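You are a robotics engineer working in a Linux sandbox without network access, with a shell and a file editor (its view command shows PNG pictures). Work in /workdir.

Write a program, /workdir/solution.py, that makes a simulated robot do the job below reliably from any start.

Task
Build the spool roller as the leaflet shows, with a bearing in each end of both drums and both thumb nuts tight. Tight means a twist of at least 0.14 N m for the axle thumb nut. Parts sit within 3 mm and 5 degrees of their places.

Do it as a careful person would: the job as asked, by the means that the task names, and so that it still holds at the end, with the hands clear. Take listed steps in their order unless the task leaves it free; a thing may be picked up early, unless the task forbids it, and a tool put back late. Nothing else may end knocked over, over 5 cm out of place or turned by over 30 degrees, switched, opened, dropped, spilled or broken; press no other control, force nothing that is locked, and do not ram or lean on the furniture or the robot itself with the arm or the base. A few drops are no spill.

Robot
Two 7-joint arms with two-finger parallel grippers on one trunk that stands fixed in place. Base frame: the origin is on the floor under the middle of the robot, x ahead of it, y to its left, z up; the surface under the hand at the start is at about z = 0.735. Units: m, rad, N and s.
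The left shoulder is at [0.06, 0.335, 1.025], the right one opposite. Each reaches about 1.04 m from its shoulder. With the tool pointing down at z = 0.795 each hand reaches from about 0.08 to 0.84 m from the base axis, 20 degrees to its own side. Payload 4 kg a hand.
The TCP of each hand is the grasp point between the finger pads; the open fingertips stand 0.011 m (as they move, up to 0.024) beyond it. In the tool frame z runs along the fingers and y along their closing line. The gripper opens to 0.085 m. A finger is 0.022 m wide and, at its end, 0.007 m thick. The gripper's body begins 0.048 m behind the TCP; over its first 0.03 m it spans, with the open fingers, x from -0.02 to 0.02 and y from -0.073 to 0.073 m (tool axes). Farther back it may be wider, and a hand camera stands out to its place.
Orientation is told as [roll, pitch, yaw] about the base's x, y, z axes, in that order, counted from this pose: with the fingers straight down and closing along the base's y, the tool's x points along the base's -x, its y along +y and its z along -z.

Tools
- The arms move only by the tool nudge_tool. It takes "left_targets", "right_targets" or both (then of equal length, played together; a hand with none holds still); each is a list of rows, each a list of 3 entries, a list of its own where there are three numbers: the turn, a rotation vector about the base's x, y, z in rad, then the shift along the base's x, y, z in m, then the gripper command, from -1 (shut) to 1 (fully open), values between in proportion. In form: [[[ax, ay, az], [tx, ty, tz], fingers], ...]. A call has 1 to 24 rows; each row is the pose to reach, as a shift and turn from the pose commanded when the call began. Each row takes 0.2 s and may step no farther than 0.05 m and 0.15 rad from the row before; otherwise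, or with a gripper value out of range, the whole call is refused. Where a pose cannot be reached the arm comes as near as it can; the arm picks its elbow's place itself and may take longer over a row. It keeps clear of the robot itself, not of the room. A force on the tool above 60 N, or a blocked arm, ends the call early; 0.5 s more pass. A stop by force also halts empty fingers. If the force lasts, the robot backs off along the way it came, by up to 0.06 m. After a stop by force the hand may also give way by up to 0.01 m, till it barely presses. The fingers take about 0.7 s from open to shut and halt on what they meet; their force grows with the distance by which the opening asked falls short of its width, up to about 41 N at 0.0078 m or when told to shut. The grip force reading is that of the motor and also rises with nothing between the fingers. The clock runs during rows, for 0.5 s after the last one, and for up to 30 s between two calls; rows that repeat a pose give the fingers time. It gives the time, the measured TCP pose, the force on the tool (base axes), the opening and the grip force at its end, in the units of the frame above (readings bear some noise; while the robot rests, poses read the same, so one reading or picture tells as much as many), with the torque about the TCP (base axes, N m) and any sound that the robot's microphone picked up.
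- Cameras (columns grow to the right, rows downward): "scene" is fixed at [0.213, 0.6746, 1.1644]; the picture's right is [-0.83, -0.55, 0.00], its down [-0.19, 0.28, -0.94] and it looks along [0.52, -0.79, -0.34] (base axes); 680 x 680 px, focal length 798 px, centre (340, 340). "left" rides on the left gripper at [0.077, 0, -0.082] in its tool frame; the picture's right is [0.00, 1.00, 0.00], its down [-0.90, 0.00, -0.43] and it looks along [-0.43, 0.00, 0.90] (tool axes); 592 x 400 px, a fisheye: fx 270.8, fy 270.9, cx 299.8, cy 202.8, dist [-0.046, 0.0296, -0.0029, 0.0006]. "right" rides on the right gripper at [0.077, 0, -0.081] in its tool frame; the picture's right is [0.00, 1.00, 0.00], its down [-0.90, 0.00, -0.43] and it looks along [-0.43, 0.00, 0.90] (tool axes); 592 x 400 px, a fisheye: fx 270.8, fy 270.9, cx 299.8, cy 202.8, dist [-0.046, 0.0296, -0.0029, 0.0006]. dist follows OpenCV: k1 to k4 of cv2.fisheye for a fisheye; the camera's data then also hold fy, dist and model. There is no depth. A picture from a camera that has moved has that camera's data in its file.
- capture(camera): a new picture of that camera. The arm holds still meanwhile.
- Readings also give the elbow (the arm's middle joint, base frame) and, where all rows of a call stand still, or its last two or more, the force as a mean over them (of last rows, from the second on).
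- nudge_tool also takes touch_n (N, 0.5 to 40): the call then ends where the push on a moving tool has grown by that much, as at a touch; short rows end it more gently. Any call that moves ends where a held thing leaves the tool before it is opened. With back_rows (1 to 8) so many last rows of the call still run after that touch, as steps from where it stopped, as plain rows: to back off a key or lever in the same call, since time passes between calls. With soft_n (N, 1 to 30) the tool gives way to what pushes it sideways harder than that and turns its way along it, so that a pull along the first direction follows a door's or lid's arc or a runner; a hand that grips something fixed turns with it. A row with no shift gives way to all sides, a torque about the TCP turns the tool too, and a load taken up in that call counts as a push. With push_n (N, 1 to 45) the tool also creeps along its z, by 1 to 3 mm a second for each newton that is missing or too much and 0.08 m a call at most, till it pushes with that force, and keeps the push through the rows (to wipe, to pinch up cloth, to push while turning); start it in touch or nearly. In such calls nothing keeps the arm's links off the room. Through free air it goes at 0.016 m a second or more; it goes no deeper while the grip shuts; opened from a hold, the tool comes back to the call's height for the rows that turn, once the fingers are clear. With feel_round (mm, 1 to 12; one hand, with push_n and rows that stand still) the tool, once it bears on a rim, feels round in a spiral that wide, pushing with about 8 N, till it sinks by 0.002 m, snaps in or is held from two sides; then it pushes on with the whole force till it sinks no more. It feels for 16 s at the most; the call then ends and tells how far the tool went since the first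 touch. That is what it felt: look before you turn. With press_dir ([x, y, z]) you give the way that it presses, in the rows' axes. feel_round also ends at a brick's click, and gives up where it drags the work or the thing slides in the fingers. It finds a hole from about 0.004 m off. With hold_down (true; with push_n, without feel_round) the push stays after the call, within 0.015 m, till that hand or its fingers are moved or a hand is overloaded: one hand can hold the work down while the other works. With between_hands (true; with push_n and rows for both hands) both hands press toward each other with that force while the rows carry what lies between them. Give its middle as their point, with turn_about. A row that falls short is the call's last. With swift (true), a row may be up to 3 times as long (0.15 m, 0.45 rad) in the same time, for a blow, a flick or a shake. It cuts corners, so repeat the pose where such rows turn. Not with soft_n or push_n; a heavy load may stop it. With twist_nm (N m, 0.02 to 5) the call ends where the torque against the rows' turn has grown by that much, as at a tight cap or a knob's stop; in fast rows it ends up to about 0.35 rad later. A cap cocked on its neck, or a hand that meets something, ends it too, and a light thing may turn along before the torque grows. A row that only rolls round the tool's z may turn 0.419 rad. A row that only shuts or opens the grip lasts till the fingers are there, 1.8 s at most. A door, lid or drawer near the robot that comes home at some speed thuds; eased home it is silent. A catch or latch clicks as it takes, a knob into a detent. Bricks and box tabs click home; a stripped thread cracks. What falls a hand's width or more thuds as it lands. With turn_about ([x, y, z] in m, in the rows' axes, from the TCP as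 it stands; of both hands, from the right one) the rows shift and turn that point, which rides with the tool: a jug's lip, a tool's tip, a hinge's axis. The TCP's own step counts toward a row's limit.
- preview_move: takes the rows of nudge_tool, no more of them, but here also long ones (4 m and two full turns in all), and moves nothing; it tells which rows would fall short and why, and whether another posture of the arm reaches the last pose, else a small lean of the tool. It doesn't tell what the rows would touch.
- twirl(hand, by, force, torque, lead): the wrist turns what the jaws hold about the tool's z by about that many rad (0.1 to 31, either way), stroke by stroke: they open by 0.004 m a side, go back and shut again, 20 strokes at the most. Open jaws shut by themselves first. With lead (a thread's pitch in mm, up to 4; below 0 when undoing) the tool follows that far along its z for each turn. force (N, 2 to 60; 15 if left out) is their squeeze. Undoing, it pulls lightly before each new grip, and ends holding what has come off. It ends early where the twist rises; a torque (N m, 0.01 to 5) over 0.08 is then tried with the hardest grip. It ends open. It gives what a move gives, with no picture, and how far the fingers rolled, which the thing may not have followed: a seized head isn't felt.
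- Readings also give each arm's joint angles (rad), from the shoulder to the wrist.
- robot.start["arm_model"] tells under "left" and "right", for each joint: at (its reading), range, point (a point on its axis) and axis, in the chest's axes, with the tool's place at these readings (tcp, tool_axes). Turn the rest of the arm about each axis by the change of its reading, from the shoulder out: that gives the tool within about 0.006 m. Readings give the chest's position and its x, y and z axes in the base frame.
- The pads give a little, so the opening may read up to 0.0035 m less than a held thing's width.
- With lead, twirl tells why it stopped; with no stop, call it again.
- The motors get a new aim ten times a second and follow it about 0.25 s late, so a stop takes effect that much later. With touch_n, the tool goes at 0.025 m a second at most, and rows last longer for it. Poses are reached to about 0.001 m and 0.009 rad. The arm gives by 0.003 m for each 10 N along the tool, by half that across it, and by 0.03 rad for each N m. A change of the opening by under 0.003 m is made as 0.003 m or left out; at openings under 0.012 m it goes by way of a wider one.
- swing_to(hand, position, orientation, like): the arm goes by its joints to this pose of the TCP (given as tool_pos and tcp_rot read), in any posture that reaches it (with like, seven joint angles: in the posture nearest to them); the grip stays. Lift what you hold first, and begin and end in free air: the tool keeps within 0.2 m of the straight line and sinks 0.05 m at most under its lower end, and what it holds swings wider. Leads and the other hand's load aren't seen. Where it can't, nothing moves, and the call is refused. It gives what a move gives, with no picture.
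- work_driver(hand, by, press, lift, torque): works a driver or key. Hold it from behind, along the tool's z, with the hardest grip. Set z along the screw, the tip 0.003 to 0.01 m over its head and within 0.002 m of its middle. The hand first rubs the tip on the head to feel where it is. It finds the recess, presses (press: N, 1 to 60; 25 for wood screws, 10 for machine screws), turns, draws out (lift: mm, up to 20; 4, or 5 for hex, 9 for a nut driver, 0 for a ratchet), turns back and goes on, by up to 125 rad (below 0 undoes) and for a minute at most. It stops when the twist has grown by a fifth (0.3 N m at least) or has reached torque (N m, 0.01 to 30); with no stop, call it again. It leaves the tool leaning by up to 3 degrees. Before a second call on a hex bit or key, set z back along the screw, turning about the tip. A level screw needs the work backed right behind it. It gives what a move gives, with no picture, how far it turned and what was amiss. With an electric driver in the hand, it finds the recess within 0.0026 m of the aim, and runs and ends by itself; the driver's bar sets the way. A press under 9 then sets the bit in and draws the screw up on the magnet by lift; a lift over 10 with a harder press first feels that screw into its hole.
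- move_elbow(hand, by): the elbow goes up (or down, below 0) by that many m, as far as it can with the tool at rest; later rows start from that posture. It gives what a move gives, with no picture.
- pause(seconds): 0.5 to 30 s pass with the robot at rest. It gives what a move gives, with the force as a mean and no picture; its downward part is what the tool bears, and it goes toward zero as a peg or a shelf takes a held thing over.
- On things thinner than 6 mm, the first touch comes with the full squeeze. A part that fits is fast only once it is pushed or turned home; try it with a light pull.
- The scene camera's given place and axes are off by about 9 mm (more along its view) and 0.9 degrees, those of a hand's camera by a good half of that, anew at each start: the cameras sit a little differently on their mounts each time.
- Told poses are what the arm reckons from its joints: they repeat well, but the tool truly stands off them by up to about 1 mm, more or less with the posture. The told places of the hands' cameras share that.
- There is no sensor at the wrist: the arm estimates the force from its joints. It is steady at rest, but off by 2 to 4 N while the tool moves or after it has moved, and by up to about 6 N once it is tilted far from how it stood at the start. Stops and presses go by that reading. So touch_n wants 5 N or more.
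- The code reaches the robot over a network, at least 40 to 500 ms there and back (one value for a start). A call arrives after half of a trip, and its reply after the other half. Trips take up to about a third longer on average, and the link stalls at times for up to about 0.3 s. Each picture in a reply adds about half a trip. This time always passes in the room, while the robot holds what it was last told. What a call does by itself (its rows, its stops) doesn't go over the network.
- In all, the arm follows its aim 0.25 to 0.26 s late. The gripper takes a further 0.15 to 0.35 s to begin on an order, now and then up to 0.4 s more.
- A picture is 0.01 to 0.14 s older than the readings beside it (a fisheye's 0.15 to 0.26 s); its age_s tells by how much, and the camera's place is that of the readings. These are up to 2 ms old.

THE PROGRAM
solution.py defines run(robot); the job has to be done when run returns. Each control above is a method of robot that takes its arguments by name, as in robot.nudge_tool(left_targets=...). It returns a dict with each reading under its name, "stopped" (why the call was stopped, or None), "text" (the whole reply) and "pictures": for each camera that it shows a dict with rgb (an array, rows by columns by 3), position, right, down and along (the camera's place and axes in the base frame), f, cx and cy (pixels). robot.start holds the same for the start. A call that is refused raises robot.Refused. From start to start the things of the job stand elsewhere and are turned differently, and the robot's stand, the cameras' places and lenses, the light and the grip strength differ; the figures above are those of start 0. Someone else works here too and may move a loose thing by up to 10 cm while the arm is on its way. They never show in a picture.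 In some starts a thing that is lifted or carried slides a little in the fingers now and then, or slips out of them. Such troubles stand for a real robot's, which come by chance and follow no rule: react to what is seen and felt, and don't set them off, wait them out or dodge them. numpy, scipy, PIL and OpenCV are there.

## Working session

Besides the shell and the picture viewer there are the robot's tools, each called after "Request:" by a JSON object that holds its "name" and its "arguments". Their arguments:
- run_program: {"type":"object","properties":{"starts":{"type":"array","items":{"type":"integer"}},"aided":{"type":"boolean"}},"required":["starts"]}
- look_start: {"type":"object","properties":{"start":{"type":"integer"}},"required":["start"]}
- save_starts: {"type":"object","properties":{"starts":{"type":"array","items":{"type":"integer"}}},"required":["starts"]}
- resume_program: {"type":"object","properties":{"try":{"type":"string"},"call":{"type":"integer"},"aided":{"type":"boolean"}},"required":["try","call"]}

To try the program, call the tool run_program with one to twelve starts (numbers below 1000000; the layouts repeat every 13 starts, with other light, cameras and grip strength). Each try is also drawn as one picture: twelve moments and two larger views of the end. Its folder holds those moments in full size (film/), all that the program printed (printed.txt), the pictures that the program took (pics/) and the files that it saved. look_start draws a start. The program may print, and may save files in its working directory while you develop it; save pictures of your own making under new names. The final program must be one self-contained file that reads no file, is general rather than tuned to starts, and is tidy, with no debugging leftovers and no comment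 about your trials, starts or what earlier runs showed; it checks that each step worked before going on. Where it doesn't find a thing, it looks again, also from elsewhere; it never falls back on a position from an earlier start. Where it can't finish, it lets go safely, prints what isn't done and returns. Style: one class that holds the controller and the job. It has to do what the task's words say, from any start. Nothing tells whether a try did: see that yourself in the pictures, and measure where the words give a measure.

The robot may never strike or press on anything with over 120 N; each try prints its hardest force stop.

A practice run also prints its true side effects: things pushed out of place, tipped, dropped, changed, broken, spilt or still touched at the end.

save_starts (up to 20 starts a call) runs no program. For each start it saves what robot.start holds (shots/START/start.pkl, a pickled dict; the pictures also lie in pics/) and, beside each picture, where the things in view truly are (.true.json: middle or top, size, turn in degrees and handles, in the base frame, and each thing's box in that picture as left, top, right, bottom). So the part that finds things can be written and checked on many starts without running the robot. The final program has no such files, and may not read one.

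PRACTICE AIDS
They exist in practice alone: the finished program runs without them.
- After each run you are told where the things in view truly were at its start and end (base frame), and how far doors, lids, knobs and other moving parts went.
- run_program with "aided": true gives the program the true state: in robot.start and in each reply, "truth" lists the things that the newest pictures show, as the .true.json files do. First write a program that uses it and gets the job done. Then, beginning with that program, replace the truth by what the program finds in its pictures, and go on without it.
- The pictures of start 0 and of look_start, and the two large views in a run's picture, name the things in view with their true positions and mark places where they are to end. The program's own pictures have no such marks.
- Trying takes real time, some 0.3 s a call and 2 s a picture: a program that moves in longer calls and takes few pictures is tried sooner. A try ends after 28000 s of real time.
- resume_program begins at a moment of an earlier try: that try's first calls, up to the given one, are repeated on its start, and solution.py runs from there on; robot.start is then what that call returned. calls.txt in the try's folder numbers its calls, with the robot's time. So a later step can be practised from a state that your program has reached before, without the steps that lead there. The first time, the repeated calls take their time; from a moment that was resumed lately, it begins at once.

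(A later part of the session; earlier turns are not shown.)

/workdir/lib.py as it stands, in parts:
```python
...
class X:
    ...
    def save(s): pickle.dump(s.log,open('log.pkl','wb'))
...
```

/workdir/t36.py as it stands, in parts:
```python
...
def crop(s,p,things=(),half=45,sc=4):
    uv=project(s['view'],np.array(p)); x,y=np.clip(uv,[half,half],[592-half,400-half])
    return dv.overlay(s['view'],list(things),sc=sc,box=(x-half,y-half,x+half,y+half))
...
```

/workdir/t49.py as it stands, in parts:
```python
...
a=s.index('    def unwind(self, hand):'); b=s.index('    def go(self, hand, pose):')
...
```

Request:
{"name": "run_program", "arguments": {"starts": [400,401,402,403,404,405,406,407,408,409,410,411]}}

```text
start 400: the program ran to its end; ended at 1020 s after 585 calls; force stops 0; side effects: none; picture: runs/049_start400/film.png
truly, at the start (base frame, m): drum bearing middle [0.635, 0.155, 0.756], turned -90.0 degrees; roller drum middle [0.723, 0.305, 0.783], turned -168.0 degrees; drum bearing middle [0.655, 0.215, 0.756], turned -90.0 degrees; drum bearing middle [0.635, -0.115, 0.756], turned -90.0 degrees; roller drum middle [0.682, -0.231, 0.783], turned -74.0 degrees; drum bearing middle [0.655, -0.175, 0.756], turned -90.0 degrees; loose cheek middle [0.786, 0.02, 0.758], turned -90.0 degrees; axle thumb nut middle [0.736, 0.125, 0.753], turned 102.0 degrees; axle thumb nut middle [0.584, -0.108, 0.753], turned 162.0 degrees; axle cheek middle [0.666, 0.02, 0.794], turned -90.0 degrees; spool roller kit board middle [0.705, 0.02, 0.746], turned -90.0 degrees
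truly, at the end (base frame, m): roller drum middle [0.67, 0.07, 0.791], turned -171.0 degrees; roller drum middle [0.666, -0.03, 0.791], turned -76.0 degrees; loose cheek middle [0.664, 0.021, 0.832], turned -93.0 degrees; axle thumb nut middle [0.665, -0.03, 0.844], turned -145.0 degrees; axle thumb nut middle [0.67, 0.07, 0.844], turned -50.0 degrees; axle cheek middle [0.664, 0.02, 0.794], turned -93.0 degrees; spool roller kit board middle [0.705, 0.02, 0.746], turned -90.0 degrees
lower bearing 1: in place
lower bearing 2: in place
drum 1: in place
drum 2: in place
upper bearing 1: in place
upper bearing 2: in place
loose cheek: in place
thumb nut 1: in place
thumb nut 2: the nut slipped out of the left hand
thumb nut 2: in place
The spool roller is built.

start 401: the program ran to its end; ended at 1521 s after 848 calls; force stops 0; side effects: none; picture: runs/049_start401/film.png
truly, at the start (base frame, m): drum bearing middle [0.585, 0.105, 0.756], turned -90.0 degrees; roller drum middle [0.712, 0.248, 0.783], turned -8.0 degrees; drum bearing middle [0.605, 0.165, 0.756], turned -90.0 degrees; drum bearing middle [0.585, -0.165, 0.756], turned -90.0 degrees; roller drum middle [0.753, -0.202, 0.783], turned -67.0 degrees; drum bearing middle [0.605, -0.225, 0.756], turned -90.0 degrees; loose cheek middle [0.736, -0.03, 0.758], turned -90.0 degrees; axle thumb nut middle [0.537, 0.017, 0.753], turned -125.0 degrees; axle thumb nut middle [0.673, -0.066, 0.753], turned -27.0 degrees; axle cheek middle [0.616, -0.03, 0.794], turned -90.0 degrees; spool roller kit board middle [0.655, -0.03, 0.746], turned -90.0 degrees
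truly, at the end (base frame, m): roller drum middle [0.622, 0.021, 0.791], turned -11.0 degrees; roller drum middle [0.617, -0.078, 0.791], turned -69.0 degrees; loose cheek middle [0.616, -0.028, 0.832], turned -93.0 degrees; axle thumb nut middle [0.623, 0.021, 0.844], turned 1.0 degrees; axle thumb nut middle [0.617, -0.078, 0.844], turned 102.0 degrees; axle cheek middle [0.616, -0.028, 0.794], turned -93.0 degrees; spool roller kit board middle [0.655, -0.03, 0.746], turned -90.0 degrees
lower bearing 1: in place
lower bearing 2: in place
drum 1: in place
drum 2: in place
upper bearing 1: in place
upper bearing 2: in place
loose cheek: in place
thumb nut 1: in place
thumb nut 2: the right hand didn't get hold of the nut
thumb nut 2: the nut isn't on its axle
thumb nut 2: the nut is no longer where it was
thumb nut 2: the nut slipped out of the left hand
thumb nut 2: the nut slipped out of the right hand
thumb nut 2: in place
The spool roller is built.

start 402: the program ran to its end; ended at 964 s after 509 calls; force stops 0; side effects: none; picture: runs/049_start402/film.png
truly, at the start (base frame, m): drum bearing middle [0.635, 0.155, 0.756], turned -90.0 degrees; roller drum middle [0.814, 0.18, 0.783], turned 11.0 degrees; drum bearing middle [0.655, 0.215, 0.756], turned -90.0 degrees; drum bearing middle [0.635, -0.115, 0.756], turned -90.0 degrees; roller drum middle [0.602, -0.26, 0.783], turned -59.0 degrees; drum bearing middle [0.655, -0.175, 0.756], turned -90.0 degrees; loose cheek middle [0.786, 0.02, 0.758], turned -90.0 degrees; axle thumb nut middle [0.575, 0.184, 0.753], turned -144.0 degrees; axle thumb nut middle [0.596, -0.049, 0.753], turned -39.0 degrees; axle cheek middle [0.666, 0.02, 0.794], turned -90.0 degrees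; spool roller kit board middle [0.705, 0.02, 0.746], turned -90.0 degrees
truly, at the end (base frame, m): roller drum middle [0.672, 0.069, 0.791], turned 9.0 degrees; roller drum middle [0.669, -0.03, 0.791], turned -59.0 degrees; loose cheek middle [0.666, 0.019, 0.832], turned -91.0 degrees; axle thumb nut middle [0.672, 0.069, 0.844], turned -25.0 degrees; axle thumb nut middle [0.669, -0.031, 0.844], turned 85.0 degrees; axle cheek middle [0.667, 0.019, 0.794], turned -92.0 degrees; spool roller kit board middle [0.705, 0.02, 0.746], turned -90.0 degrees
lower bearing 1: in place
lower bearing 2: in place
drum 1: in place
drum 2: in place
upper bearing 1: in place
upper bearing 2: in place
loose cheek: in place
thumb nut 1: in place
thumb nut 2: in place
The spool roller is built.

start 403: the program ran to its end; ended at 912 s after 525 calls; force stops 0; side effects: none; picture: runs/049_start403/film.png
truly, at the start (base frame, m): drum bearing middle [0.635, 0.155, 0.756], turned -90.0 degrees; roller drum middle [0.652, 0.312, 0.783], turned 20.0 degrees; drum bearing middle [0.655, 0.215, 0.756], turned -90.0 degrees; drum bearing middle [0.635, -0.115, 0.756], turned -90.0 degrees; roller drum middle [0.782, -0.252, 0.783], turned 103.0 degrees; drum bearing middle [0.655, -0.175, 0.756], turned -90.0 degrees; loose cheek middle [0.786, 0.02, 0.758], turned -90.0 degrees; axle thumb nut middle [0.593, 0.132, 0.753], turned 152.0 degrees; axle thumb nut middle [0.546, -0.079, 0.747], turned -108.0 degrees; axle cheek middle [0.666, 0.02, 0.794], turned -90.0 degrees; spool roller kit board middle [0.705, 0.02, 0.746], turned -90.0 degrees
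truly, at the end (base frame, m): roller drum middle [0.671, 0.07, 0.791], turned 20.0 degrees; roller drum middle [0.669, -0.03, 0.791], turned 101.0 degrees; loose cheek middle [0.666, 0.021, 0.832], turned -91.0 degrees; axle thumb nut middle [0.671, 0.07, 0.844], turned -87.0 degrees; axle thumb nut middle [0.669, -0.03, 0.844], turned 8.0 degrees; axle cheek middle [0.666, 0.02, 0.794], turned -91.0 degrees; spool roller kit board middle [0.705, 0.02, 0.746], turned -90.0 degrees
lower bearing 1: in place
lower bearing 2: in place
drum 1: in place
drum 2: in place
upper bearing 1: in place
upper bearing 2: in place
loose cheek: in place
thumb nut 1: in place
thumb nut 2: in place
The spool roller is built.

start 404: the program ran to its end; ended at 1325 s after 739 calls; force stops 0; side effects: none; picture: runs/049_start404/film.png
truly, at the start (base frame, m): drum bearing middle [0.635, 0.155, 0.756], turned -90.0 degrees; roller drum middle [0.713, 0.207, 0.783], turned -113.0 degrees; drum bearing middle [0.655, 0.215, 0.756], turned -90.0 degrees; drum bearing middle [0.635, -0.115, 0.756], turned -90.0 degrees; roller drum middle [0.706, -0.254, 0.783], turned -140.0 degrees; drum bearing middle [0.655, -0.175, 0.756], turned -90.0 degrees; loose cheek middle [0.786, 0.02, 0.758], turned -90.0 degrees; axle thumb nut middle [0.546, 0.097, 0.746], turned 113.0 degrees; axle thumb nut middle [0.591, -0.098, 0.753], turned -4.0 degrees; axle cheek middle [0.666, 0.02, 0.794], turned -90.0 degrees; spool roller kit board middle [0.705, 0.02, 0.746], turned -90.0 degrees
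truly, at the end (base frame, m): roller drum middle [0.669, 0.071, 0.791], turned -114.0 degrees; roller drum middle [0.668, -0.029, 0.791], turned -141.0 degrees; loose cheek middle [0.665, 0.021, 0.832], turned -91.0 degrees; axle thumb nut middle [0.668, -0.029, 0.844], turned -43.0 degrees; axle thumb nut middle [0.669, 0.071, 0.844], turned 148.0 degrees; axle cheek middle [0.664, 0.021, 0.794], turned -91.0 degrees; spool roller kit board middle [0.705, 0.02, 0.746], turned -90.0 degrees
lower bearing 1: in place
lower bearing 2: in place
drum 1: in place
drum 2: in place
upper bearing 1: in place
upper bearing 2: in place
loose cheek: in place
thumb nut 1: in place
thumb nut 2: the nut slipped out of the right hand
thumb nut 2: the nut isn't where it was left
thumb nut 2: the nut slipped out of the right hand
thumb nut 2: in place
The spool roller is built.

start 405: the program ran to its end; ended at 1001 s after 550 calls; force stops 0; side effects: none; picture: runs/049_start405/film.png
truly, at the start (base frame, m): drum bearing middle [0.635, 0.155, 0.756], turned -90.0 degrees; roller drum middle [0.702, 0.287, 0.783], turned -9.0 degrees; drum bearing middle [0.655, 0.215, 0.756], turned -90.0 degrees; drum bearing middle [0.635, -0.115, 0.756], turned -90.0 degrees; roller drum middle [0.648, -0.244, 0.783], turned 167.0 degrees; drum bearing middle [0.655, -0.175, 0.756], turned -90.0 degrees; loose cheek middle [0.786, 0.02, 0.758], turned -90.0 degrees; axle thumb nut middle [0.674, 0.161, 0.753], turned 25.0 degrees; axle thumb nut middle [0.547, -0.037, 0.746], turned 120.0 degrees; axle cheek middle [0.666, 0.02, 0.794], turned -90.0 degrees; spool roller kit board middle [0.705, 0.02, 0.746], turned -90.0 degrees
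truly, at the end (base frame, m): roller drum middle [0.67, 0.069, 0.791], turned -9.0 degrees; roller drum middle [0.67, -0.031, 0.791], turned 166.0 degrees; loose cheek middle [0.666, 0.019, 0.832], turned -90.0 degrees; axle thumb nut middle [0.67, 0.069, 0.844], turned 148.0 degrees; axle thumb nut middle [0.67, -0.031, 0.844], turned -98.0 degrees; axle cheek middle [0.666, 0.019, 0.794], turned -90.0 degrees; spool roller kit board middle [0.705, 0.02, 0.746], turned -90.0 degrees
lower bearing 1: in place
lower bearing 2: in place
drum 1: in place
drum 2: in place
upper bearing 1: in place
upper bearing 2: in place
loose cheek: in place
thumb nut 1: in place
thumb nut 2: in place
The spool roller is built.

start 406: the program ran to its end; ended at 933 s after 524 calls; force stops 0; side effects: none; picture: runs/049_start406/film.png
truly, at the start (base frame, m): drum bearing middle [0.635, 0.155, 0.756], turned -90.0 degrees; roller drum middle [0.696, 0.287, 0.783], turned 135.0 degrees; drum bearing middle [0.655, 0.215, 0.756], turned -90.0 degrees; drum bearing middle [0.635, -0.115, 0.756], turned -90.0 degrees; roller drum middle [0.776, -0.23, 0.783], turned 25.0 degrees; drum bearing middle [0.655, -0.175, 0.756], turned -90.0 degrees; loose cheek middle [0.786, 0.02, 0.758], turned -90.0 degrees; axle thumb nut middle [0.547, 0.131, 0.746], turned -82.0 degrees; axle thumb nut middle [0.578, -0.107, 0.753], turned 141.0 degrees; axle cheek middle [0.666, 0.02, 0.794], turned -90.0 degrees; spool roller kit board middle [0.705, 0.02, 0.746], turned -90.0 degrees
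truly, at the end (base frame, m): roller drum middle [0.669, 0.07, 0.791], turned 135.0 degrees; roller drum middle [0.67, -0.03, 0.791], turned 27.0 degrees; loose cheek middle [0.666, 0.02, 0.832], turned -90.0 degrees; axle thumb nut middle [0.67, -0.03, 0.844], turned 50.0 degrees; axle thumb nut middle [0.67, 0.07, 0.844], turned -57.0 degrees; axle cheek middle [0.666, 0.02, 0.794], turned -90.0 degrees; spool roller kit board middle [0.705, 0.02, 0.746], turned -90.0 degrees
lower bearing 1: in place
lower bearing 2: in place
drum 1: in place
drum 2: in place
upper bearing 1: in place
upper bearing 2: in place
loose cheek: in place
thumb nut 1: in place
thumb nut 2: in place
The spool roller is built.

start 407: the program ran to its end; ended at 1098 s after 710 calls; force stops 0; side effects: none; picture: runs/049_start407/film.png
truly, at the start (base frame, m): drum bearing middle [0.765, -0.205, 0.756], turned 90.0 degrees; roller drum middle [0.59, -0.293, 0.783], turned -139.0 degrees; drum bearing middle [0.745, -0.265, 0.756], turned 90.0 degrees; drum bearing middle [0.765, 0.065, 0.756], turned 90.0 degrees; roller drum middle [0.62, 0.125, 0.783], turned -31.0 degrees; drum bearing middle [0.745, 0.125, 0.756], turned 90.0 degrees; loose cheek middle [0.614, -0.07, 0.758], turned 90.0 degrees; axle thumb nut middle [0.842, -0.205, 0.753], turned -102.0 degrees; axle thumb nut middle [0.69, 0.052, 0.753], turned 90.0 degrees; leaflet middle [0.44, -0.07, 0.868], turned 90.0 degrees; spool roller kit board middle [0.695, -0.07, 0.746], turned 90.0 degrees; axle cheek middle [0.734, -0.07, 0.794], turned 90.0 degrees
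truly, at the end (base frame, m): roller drum middle [0.73, -0.12, 0.791], turned -141.0 degrees; roller drum middle [0.731, -0.021, 0.791], turned -30.0 degrees; loose cheek middle [0.735, -0.071, 0.832], turned 90.0 degrees; axle thumb nut middle [0.731, -0.02, 0.844], turned -45.0 degrees; axle thumb nut middle [0.73, -0.12, 0.844], turned -154.0 degrees; leaflet middle [0.44, -0.07, 0.868], turned 90.0 degrees; spool roller kit board middle [0.695, -0.07, 0.746], turned 90.0 degrees; axle cheek middle [0.735, -0.07, 0.794], turned 89.0 degrees
lower bearing 1: in place
lower bearing 2: in place
drum 1: in place
drum 2: in place
upper bearing 1: in place
upper bearing 2: in place
loose cheek: in place
thumb nut 1: in place
thumb nut 2: in place
The spool roller is built.

start 408: the program ran to its end; ended at 998 s after 568 calls; force stops 0; side effects: none; picture: runs/049_start408/film.png
truly, at the start (base frame, m): drum bearing middle [0.635, 0.155, 0.756], turned -90.0 degrees; roller drum middle [0.577, 0.248, 0.783], turned -91.0 degrees; drum bearing middle [0.655, 0.215, 0.756], turned -90.0 degrees; drum bearing middle [0.635, -0.115, 0.756], turned -90.0 degrees; roller drum middle [0.773, -0.237, 0.783], turned 52.0 degrees; drum bearing middle [0.655, -0.175, 0.756], turned -90.0 degrees; loose cheek middle [0.786, 0.02, 0.758], turned -90.0 degrees; axle thumb nut middle [0.582, 0.114, 0.753], turned -73.0 degrees; axle thumb nut middle [0.562, -0.103, 0.753], turned -90.0 degrees; axle cheek middle [0.666, 0.02, 0.794], turned -90.0 degrees; spool roller kit board middle [0.705, 0.02, 0.746], turned -90.0 degrees
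truly, at the end (base frame, m): roller drum middle [0.669, 0.072, 0.791], turned -91.0 degrees; roller drum middle [0.667, -0.028, 0.791], turned 52.0 degrees; loose cheek middle [0.664, 0.022, 0.832], turned -91.0 degrees; axle thumb nut middle [0.669, 0.072, 0.844], turned 61.0 degrees; axle thumb nut middle [0.667, -0.028, 0.844], turned 35.0 degrees; axle cheek middle [0.664, 0.022, 0.794], turned -91.0 degrees; spool roller kit board middle [0.705, 0.02, 0.746], turned -90.0 degrees
lower bearing 1: in place
lower bearing 2: the bearing slipped out of the right hand
lower bearing 2: in place
drum 1: in place
drum 2: in place
upper bearing 1: in place
upper bearing 2: in place
loose cheek: in place
thumb nut 1: in place
thumb nut 2: in place
The spool roller is built.

start 409: the program ran to its end; ended at 1022 s after 589 calls; force stops 0; side effects: none; picture: runs/049_start409/film.png
truly, at the start (base frame, m): drum bearing middle [0.635, 0.155, 0.756], turned -90.0 degrees; roller drum middle [0.801, 0.174, 0.783], turned 90.0 degrees; drum bearing middle [0.655, 0.215, 0.756], turned -90.0 degrees; drum bearing middle [0.635, -0.115, 0.756], turned -90.0 degrees; roller drum middle [0.65, -0.239, 0.783], turned 69.0 degrees; drum bearing middle [0.655, -0.175, 0.756], turned -90.0 degrees; loose cheek middle [0.786, 0.02, 0.758], turned -90.0 degrees; axle thumb nut middle [0.578, 0.142, 0.753], turned -110.0 degrees; axle thumb nut middle [0.524, -0.05, 0.742], turned -164.0 degrees; axle cheek middle [0.666, 0.02, 0.794], turned -90.0 degrees; spool roller kit board middle [0.705, 0.02, 0.746], turned -90.0 degrees
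truly, at the end (base frame, m): roller drum middle [0.669, 0.07, 0.791], turned 89.0 degrees; roller drum middle [0.668, -0.029, 0.791], turned 68.0 degrees; loose cheek middle [0.665, 0.021, 0.832], turned -91.0 degrees; axle thumb nut middle [0.67, 0.071, 0.844], turned 11.0 degrees; axle thumb nut middle [0.668, -0.029, 0.844], turned -54.0 degrees; axle cheek middle [0.665, 0.021, 0.794], turned -91.0 degrees; spool roller kit board middle [0.705, 0.02, 0.746], turned -90.0 degrees
lower bearing 1: in place
lower bearing 2: in place
drum 1: in place
drum 2: in place
upper bearing 1: in place
upper bearing 2: in place
loose cheek: in place
thumb nut 1: in place
thumb nut 2: the nut is no longer where it was
thumb nut 2: in place
The spool roller is built.

start 410: the program ran to its end; ended at 985 s after 581 calls; force stops 0; side effects: none; picture: runs/049_start410/film.png
truly, at the start (base frame, m): drum bearing middle [0.635, 0.155, 0.756], turned -90.0 degrees; roller drum middle [0.785, 0.256, 0.783], turned 131.0 degrees; drum bearing middle [0.655, 0.215, 0.756], turned -90.0 degrees; drum bearing middle [0.635, -0.115, 0.756], turned -90.0 degrees; roller drum middle [0.652, -0.247, 0.783], turned -118.0 degrees; drum bearing middle [0.655, -0.175, 0.756], turned -90.0 degrees; loose cheek middle [0.786, 0.02, 0.758], turned -90.0 degrees; axle thumb nut middle [0.687, 0.134, 0.753], turned -78.0 degrees; axle thumb nut middle [0.541, -0.069, 0.747], turned 100.0 degrees; axle cheek middle [0.666, 0.02, 0.794], turned -90.0 degrees; spool roller kit board middle [0.705, 0.02, 0.746], turned -90.0 degrees
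truly, at the end (base frame, m): roller drum middle [0.67, 0.071, 0.791], turned 127.0 degrees; roller drum middle [0.669, -0.029, 0.791], turned -118.0 degrees; loose cheek middle [0.666, 0.021, 0.832], turned -91.0 degrees; axle thumb nut middle [0.671, 0.071, 0.844], turned -2.0 degrees; axle thumb nut middle [0.669, -0.029, 0.844], turned -129.0 degrees; axle cheek middle [0.666, 0.021, 0.794], turned -91.0 degrees; spool roller kit board middle [0.705, 0.02, 0.746], turned -90.0 degrees
lower bearing 1: in place
lower bearing 2: in place
drum 1: in place
drum 2: in place
upper bearing 1: in place
upper bearing 2: in place
loose cheek: in place
thumb nut 1: in place
thumb nut 2: in place
The spool roller is built.

start 411: the program ran to its end; ended at 1873 s after 942 calls; force stops 0; side effects: none; picture: runs/049_start411/film.png
truly, at the start (base frame, m): drum bearing middle [0.635, 0.155, 0.756], turned -90.0 degrees; roller drum middle [0.678, 0.309, 0.783], turned 53.0 degrees; drum bearing middle [0.655, 0.215, 0.756], turned -90.0 degrees; drum bearing middle [0.635, -0.115, 0.756], turned -90.0 degrees; roller drum middle [0.694, -0.241, 0.783], turned -65.0 degrees; drum bearing middle [0.655, -0.175, 0.756], turned -90.0 degrees; loose cheek middle [0.786, 0.02, 0.758], turned -90.0 degrees; axle thumb nut middle [0.591, 0.183, 0.753], turned 126.0 degrees; axle thumb nut middle [0.547, -0.132, 0.747], turned -47.0 degrees; axle cheek middle [0.666, 0.02, 0.794], turned -90.0 degrees; spool roller kit board middle [0.705, 0.02, 0.746], turned -90.0 degrees
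truly, at the end (base frame, m): roller drum middle [0.67, 0.071, 0.791], turned 54.0 degrees; roller drum middle [0.669, -0.029, 0.791], turned -64.0 degrees; loose cheek middle [0.666, 0.021, 0.832], turned -90.0 degrees; axle thumb nut middle [0.67, 0.071, 0.844], turned -48.0 degrees; axle thumb nut middle [0.67, -0.029, 0.844], turned -9.0 degrees; axle cheek middle [0.666, 0.021, 0.794], turned -90.0 degrees; spool roller kit board middle [0.705, 0.02, 0.746], turned -90.0 degrees
lower bearing 1: in place
lower bearing 2: in place
drum 1: in place
drum 2: in place
upper bearing 1: in place
upper bearing 2: in place
loose cheek: in place
thumb nut 1: the nut slipped out of the left hand
thumb nut 1: in place
thumb nut 2: the nut slipped out of the right hand
thumb nut 2: the nut slipped out of the right hand
thumb nut 2: the nut slipped out of the right hand
thumb nut 2: in place
The spool roller is built.
```

```bash
cd /workdir && ls runs/049_start400 runs/049_start400/film | head -40; ls runs/049_start400/pics | tail -6; cat mont.py | head -30; cat slips.py | head -40
```

```text
runs/049_start400:
calls.txt
film
film.png
pics
printed.txt
solution.py

runs/049_start400/film:
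00_0s.png
01_38s.png
02_89s.png
03_137s.png
04_197s.png
05_249s.png
06_343s.png
07_427s.png
08_596s.png
09_817s.png
10_907s.png
11_1020s.png
579_right.json
579_right.png
593_right.json
593_right.png
636_left.json
636_left.png
import sys
from PIL import Image
# usage: mont.py out cols scale [x0,y0,x1,y1|-] files...
out,cols,sc,box=sys.argv[1],int(sys.argv[2]),float(sys.argv[3]),sys.argv[4]
ims=[Image.open(f).convert('RGB') for f in sys.argv[5:]]
if box!='-': ims=[i.crop(tuple(map(int,box.split(',')))) for i in ims]
ims=[i.resize((int(i.width*sc),int(i.height*sc)),Image.BICUBIC) for i in ims]
w=max(i.width for i in ims);h=max(i.height for i in ims)
W=Image.new('RGB',(w*cols,h*((len(ims)+cols-1)//cols)))
for k,i in enumerate(ims): W.paste(i,((k%cols)*w,(k//cols)*h))
W.save(out)
import re,glob,sys
import numpy as np
for f in sorted(glob.glob('runs/*/dev.log')):
    L=open(f).read().split('\n')
    for i,l in enumerate(L):
        m=re.match(r'PRINT .*the (.*) slipped out',l)
        if not m: continue
        inj=any('INJECTED' in x for x in L[i-3:i])
        prev=L[i-1]
        hand=l.split('the ')[-1][0]
        ps=[x for x in L[max(0,i-8):i] if re.match(r'\s+[\d.]+ \S+\s+%s \['%hand,x)]
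        if not ps: continue
        p=np.array(re.search(r'\[([^\]]*)\]',ps[-1]).group(1).split(),float)
        ad=[x for x in L[i:i+200] if 'adopt '+m.group(1) in x]
        s=''
        if ad:
            q=np.array(re.search(r'at \[([^\]]*)\]',ad[0]).group(1).split(),float)
            s='-> %s d %.0f %s'%(q,np.linalg.norm((q-p)[:2])*1e3,re.search(r'lean \S+',ad[0]).group(0))
        print(f[5:17],'INJ' if inj else 'nat',m.group(1),ps[-1].split()[1],p,s)
```

```bash
cd /workdir && cat > endm.py <<'E'
import sys,glob,json,re
import numpy as np
from PIL import Image, ImageDraw
run=sys.argv[1]; out=sys.argv[2]
ds=sorted(glob.glob(f'runs/{run}_start*'))
tiles=[]
for d in ds:
    f=sorted(glob.glob(d+'/film/*.png'))[-1]
    im=Image.open(f).convert('RGB'); a=np.asarray(im).astype(int)
    blue=(a[...,2]>a[...,0]+35)&(a[...,2]>a[...,1]+20)
    red=(a[...,0]>a[...,1]+70)&(a[...,0]>a[...,2]+80)
    from scipy import ndimage as ni
    m=ni.binary_opening(blue,iterations=2)
    lab,n=ni.label(ni.binary_dilation(m,iterations=6))
    best=max(range(1,n+1),key=lambda k:(m&(lab==k)).sum()*(1 if (red&(lab==k)).sum()>20 else 0.01)) if n else None
    if best: 
        ys,xs=np.nonzero(lab==best); cx,cy=int(xs.mean()),int(ys.mean())
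    else: cx,cy=340,400
    t=im.crop((cx-100,cy-100,cx+100,cy+100)).resize((400,400),Image.LANCZOS)
    ImageDraw.Draw(t).text((4,4),d.split('start')[1],fill='yellow'); tiles.append(t)
W=Image.new('RGB',(1600,400*((len(tiles)+3)//4)))
for k,t in enumerate(tiles): W.paste(t,((k%4)*400,(k//4)*400))
W.save(out)
E
python endm.py 049 v/end049.png
```

```text
(no output)
```

View /workdir/v/end049.png

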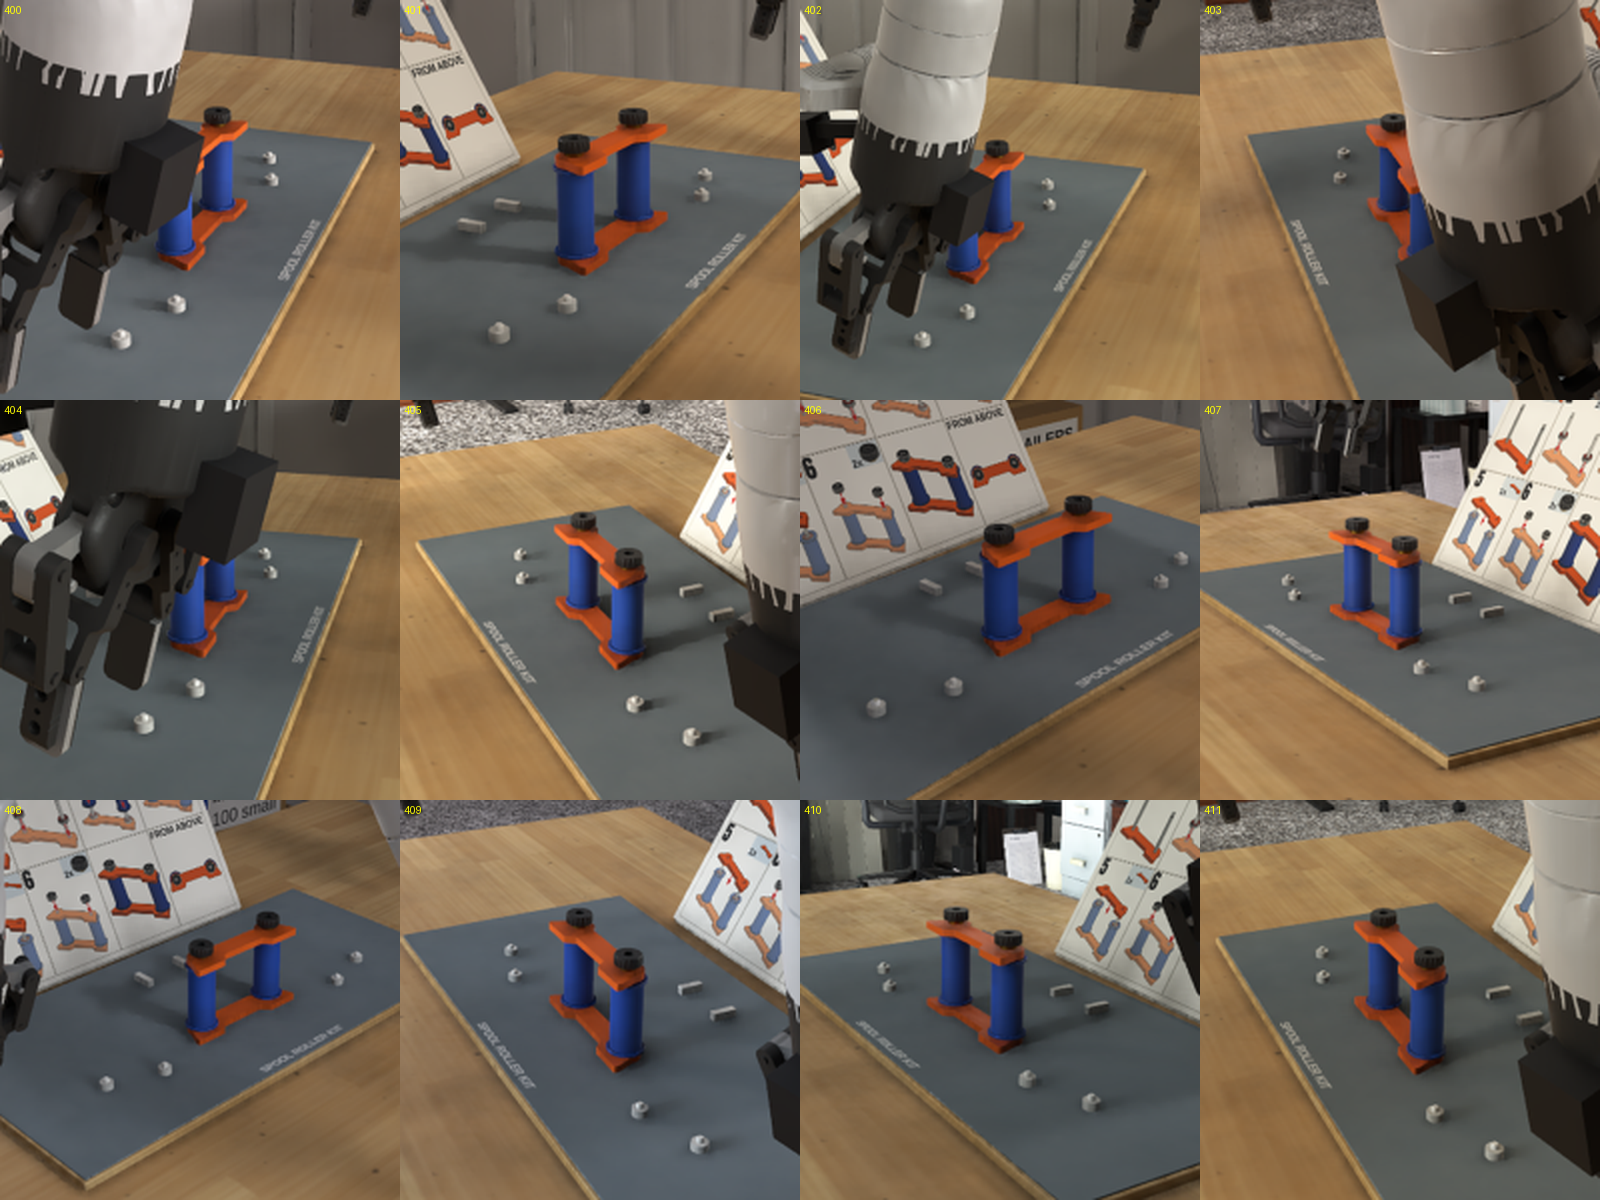

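```bash
cd /workdir && fs=""; for s in 400 402 403 404; do fs="$fs $(ls runs/049_start$s/pics/*.png | sort -t/ -k4 -n | tail -3 | tr '\n' ' ')"; done; echo $fs; python mont.py v/end049b.png 3 0.9 - $fs
```

```text
runs/049_start400/pics/579_right.png runs/049_start400/pics/593_right.png runs/049_start400/pics/636_left.png runs/049_start402/pics/498_right.png runs/049_start402/pics/513_right.png runs/049_start402/pics/555_left.png runs/049_start403/pics/514_right.png runs/049_start403/pics/528_right.png runs/049_start403/pics/570_left.png runs/049_start404/pics/740_right.png runs/049_start404/pics/752_right.png runs/049_start404/pics/795_left.png
```

View /workdir/v/end049b.png

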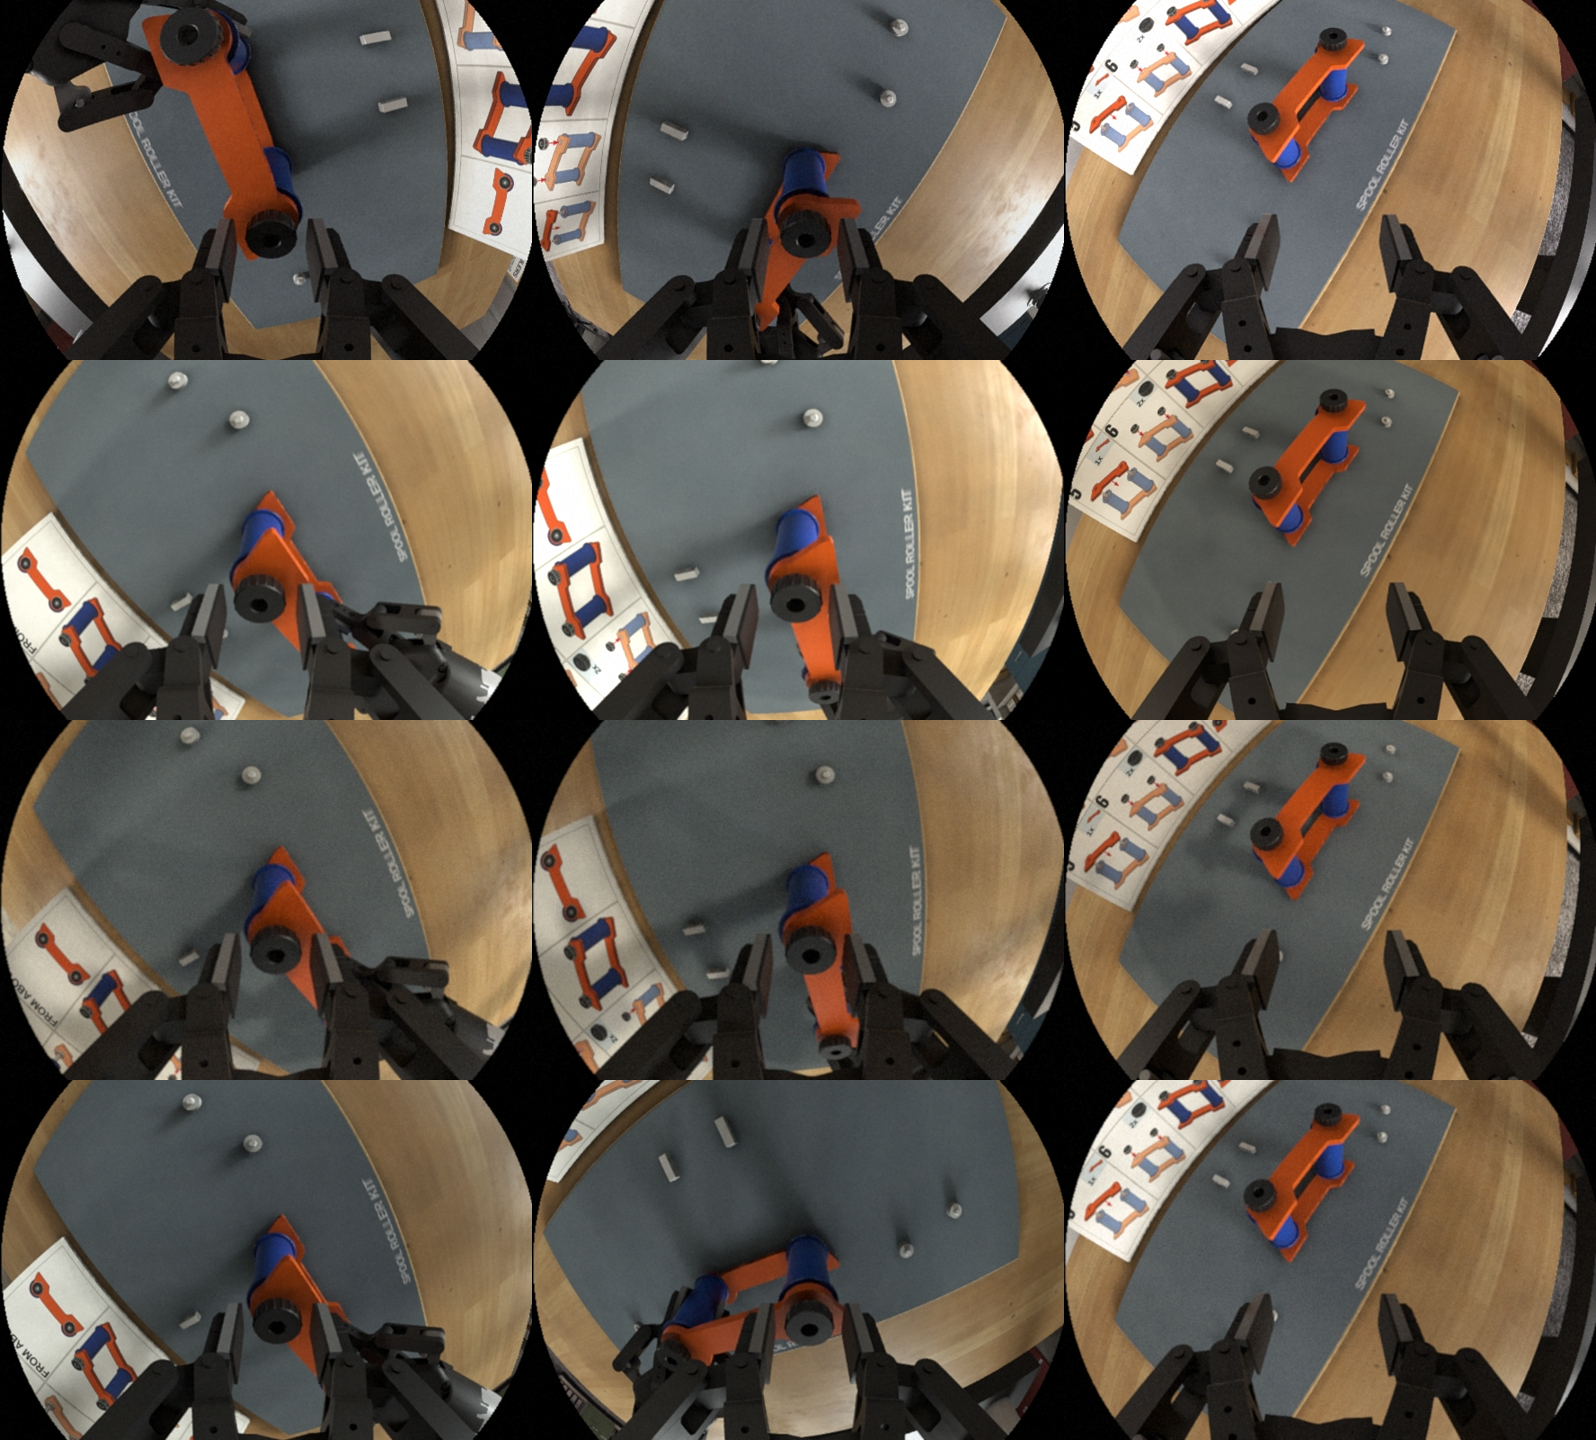

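```bash
cd /workdir && head -3 runs/049_start401/calls.txt | cut -c1-300; for s in 400 401 402 403 404 405 406 407 408 409 410 411; do echo -n "$s: "; grep -ciE "thud|crack" runs/049_start$s/calls.txt; done; tail -25 runs/049_start401/printed.txt
```

```text
1 5.8 s nudge_tool
2 7.8 s nudge_tool
3 8.9 s pause
400: 0
401: 0
402: 0
403: 0
404: 0
405: 0
406: 0
407: 0
408: 0
409: 0
410: 0
411: 0
lower bearing 1: in place
lower bearing 2: in place
drum 1: in place
drum 2: in place
upper bearing 1: in place
upper bearing 2: in place
loose cheek: in place
thumb nut 1: in place
thumb nut 2: the right hand didn't get hold of the nut
thumb nut 2: the nut isn't on its axle
thumb nut 2: the nut is no longer where it was
thumb nut 2: the nut slipped out of the left hand
thumb nut 2: the nut slipped out of the right hand
thumb nut 2: in place
The spool roller is built.
```

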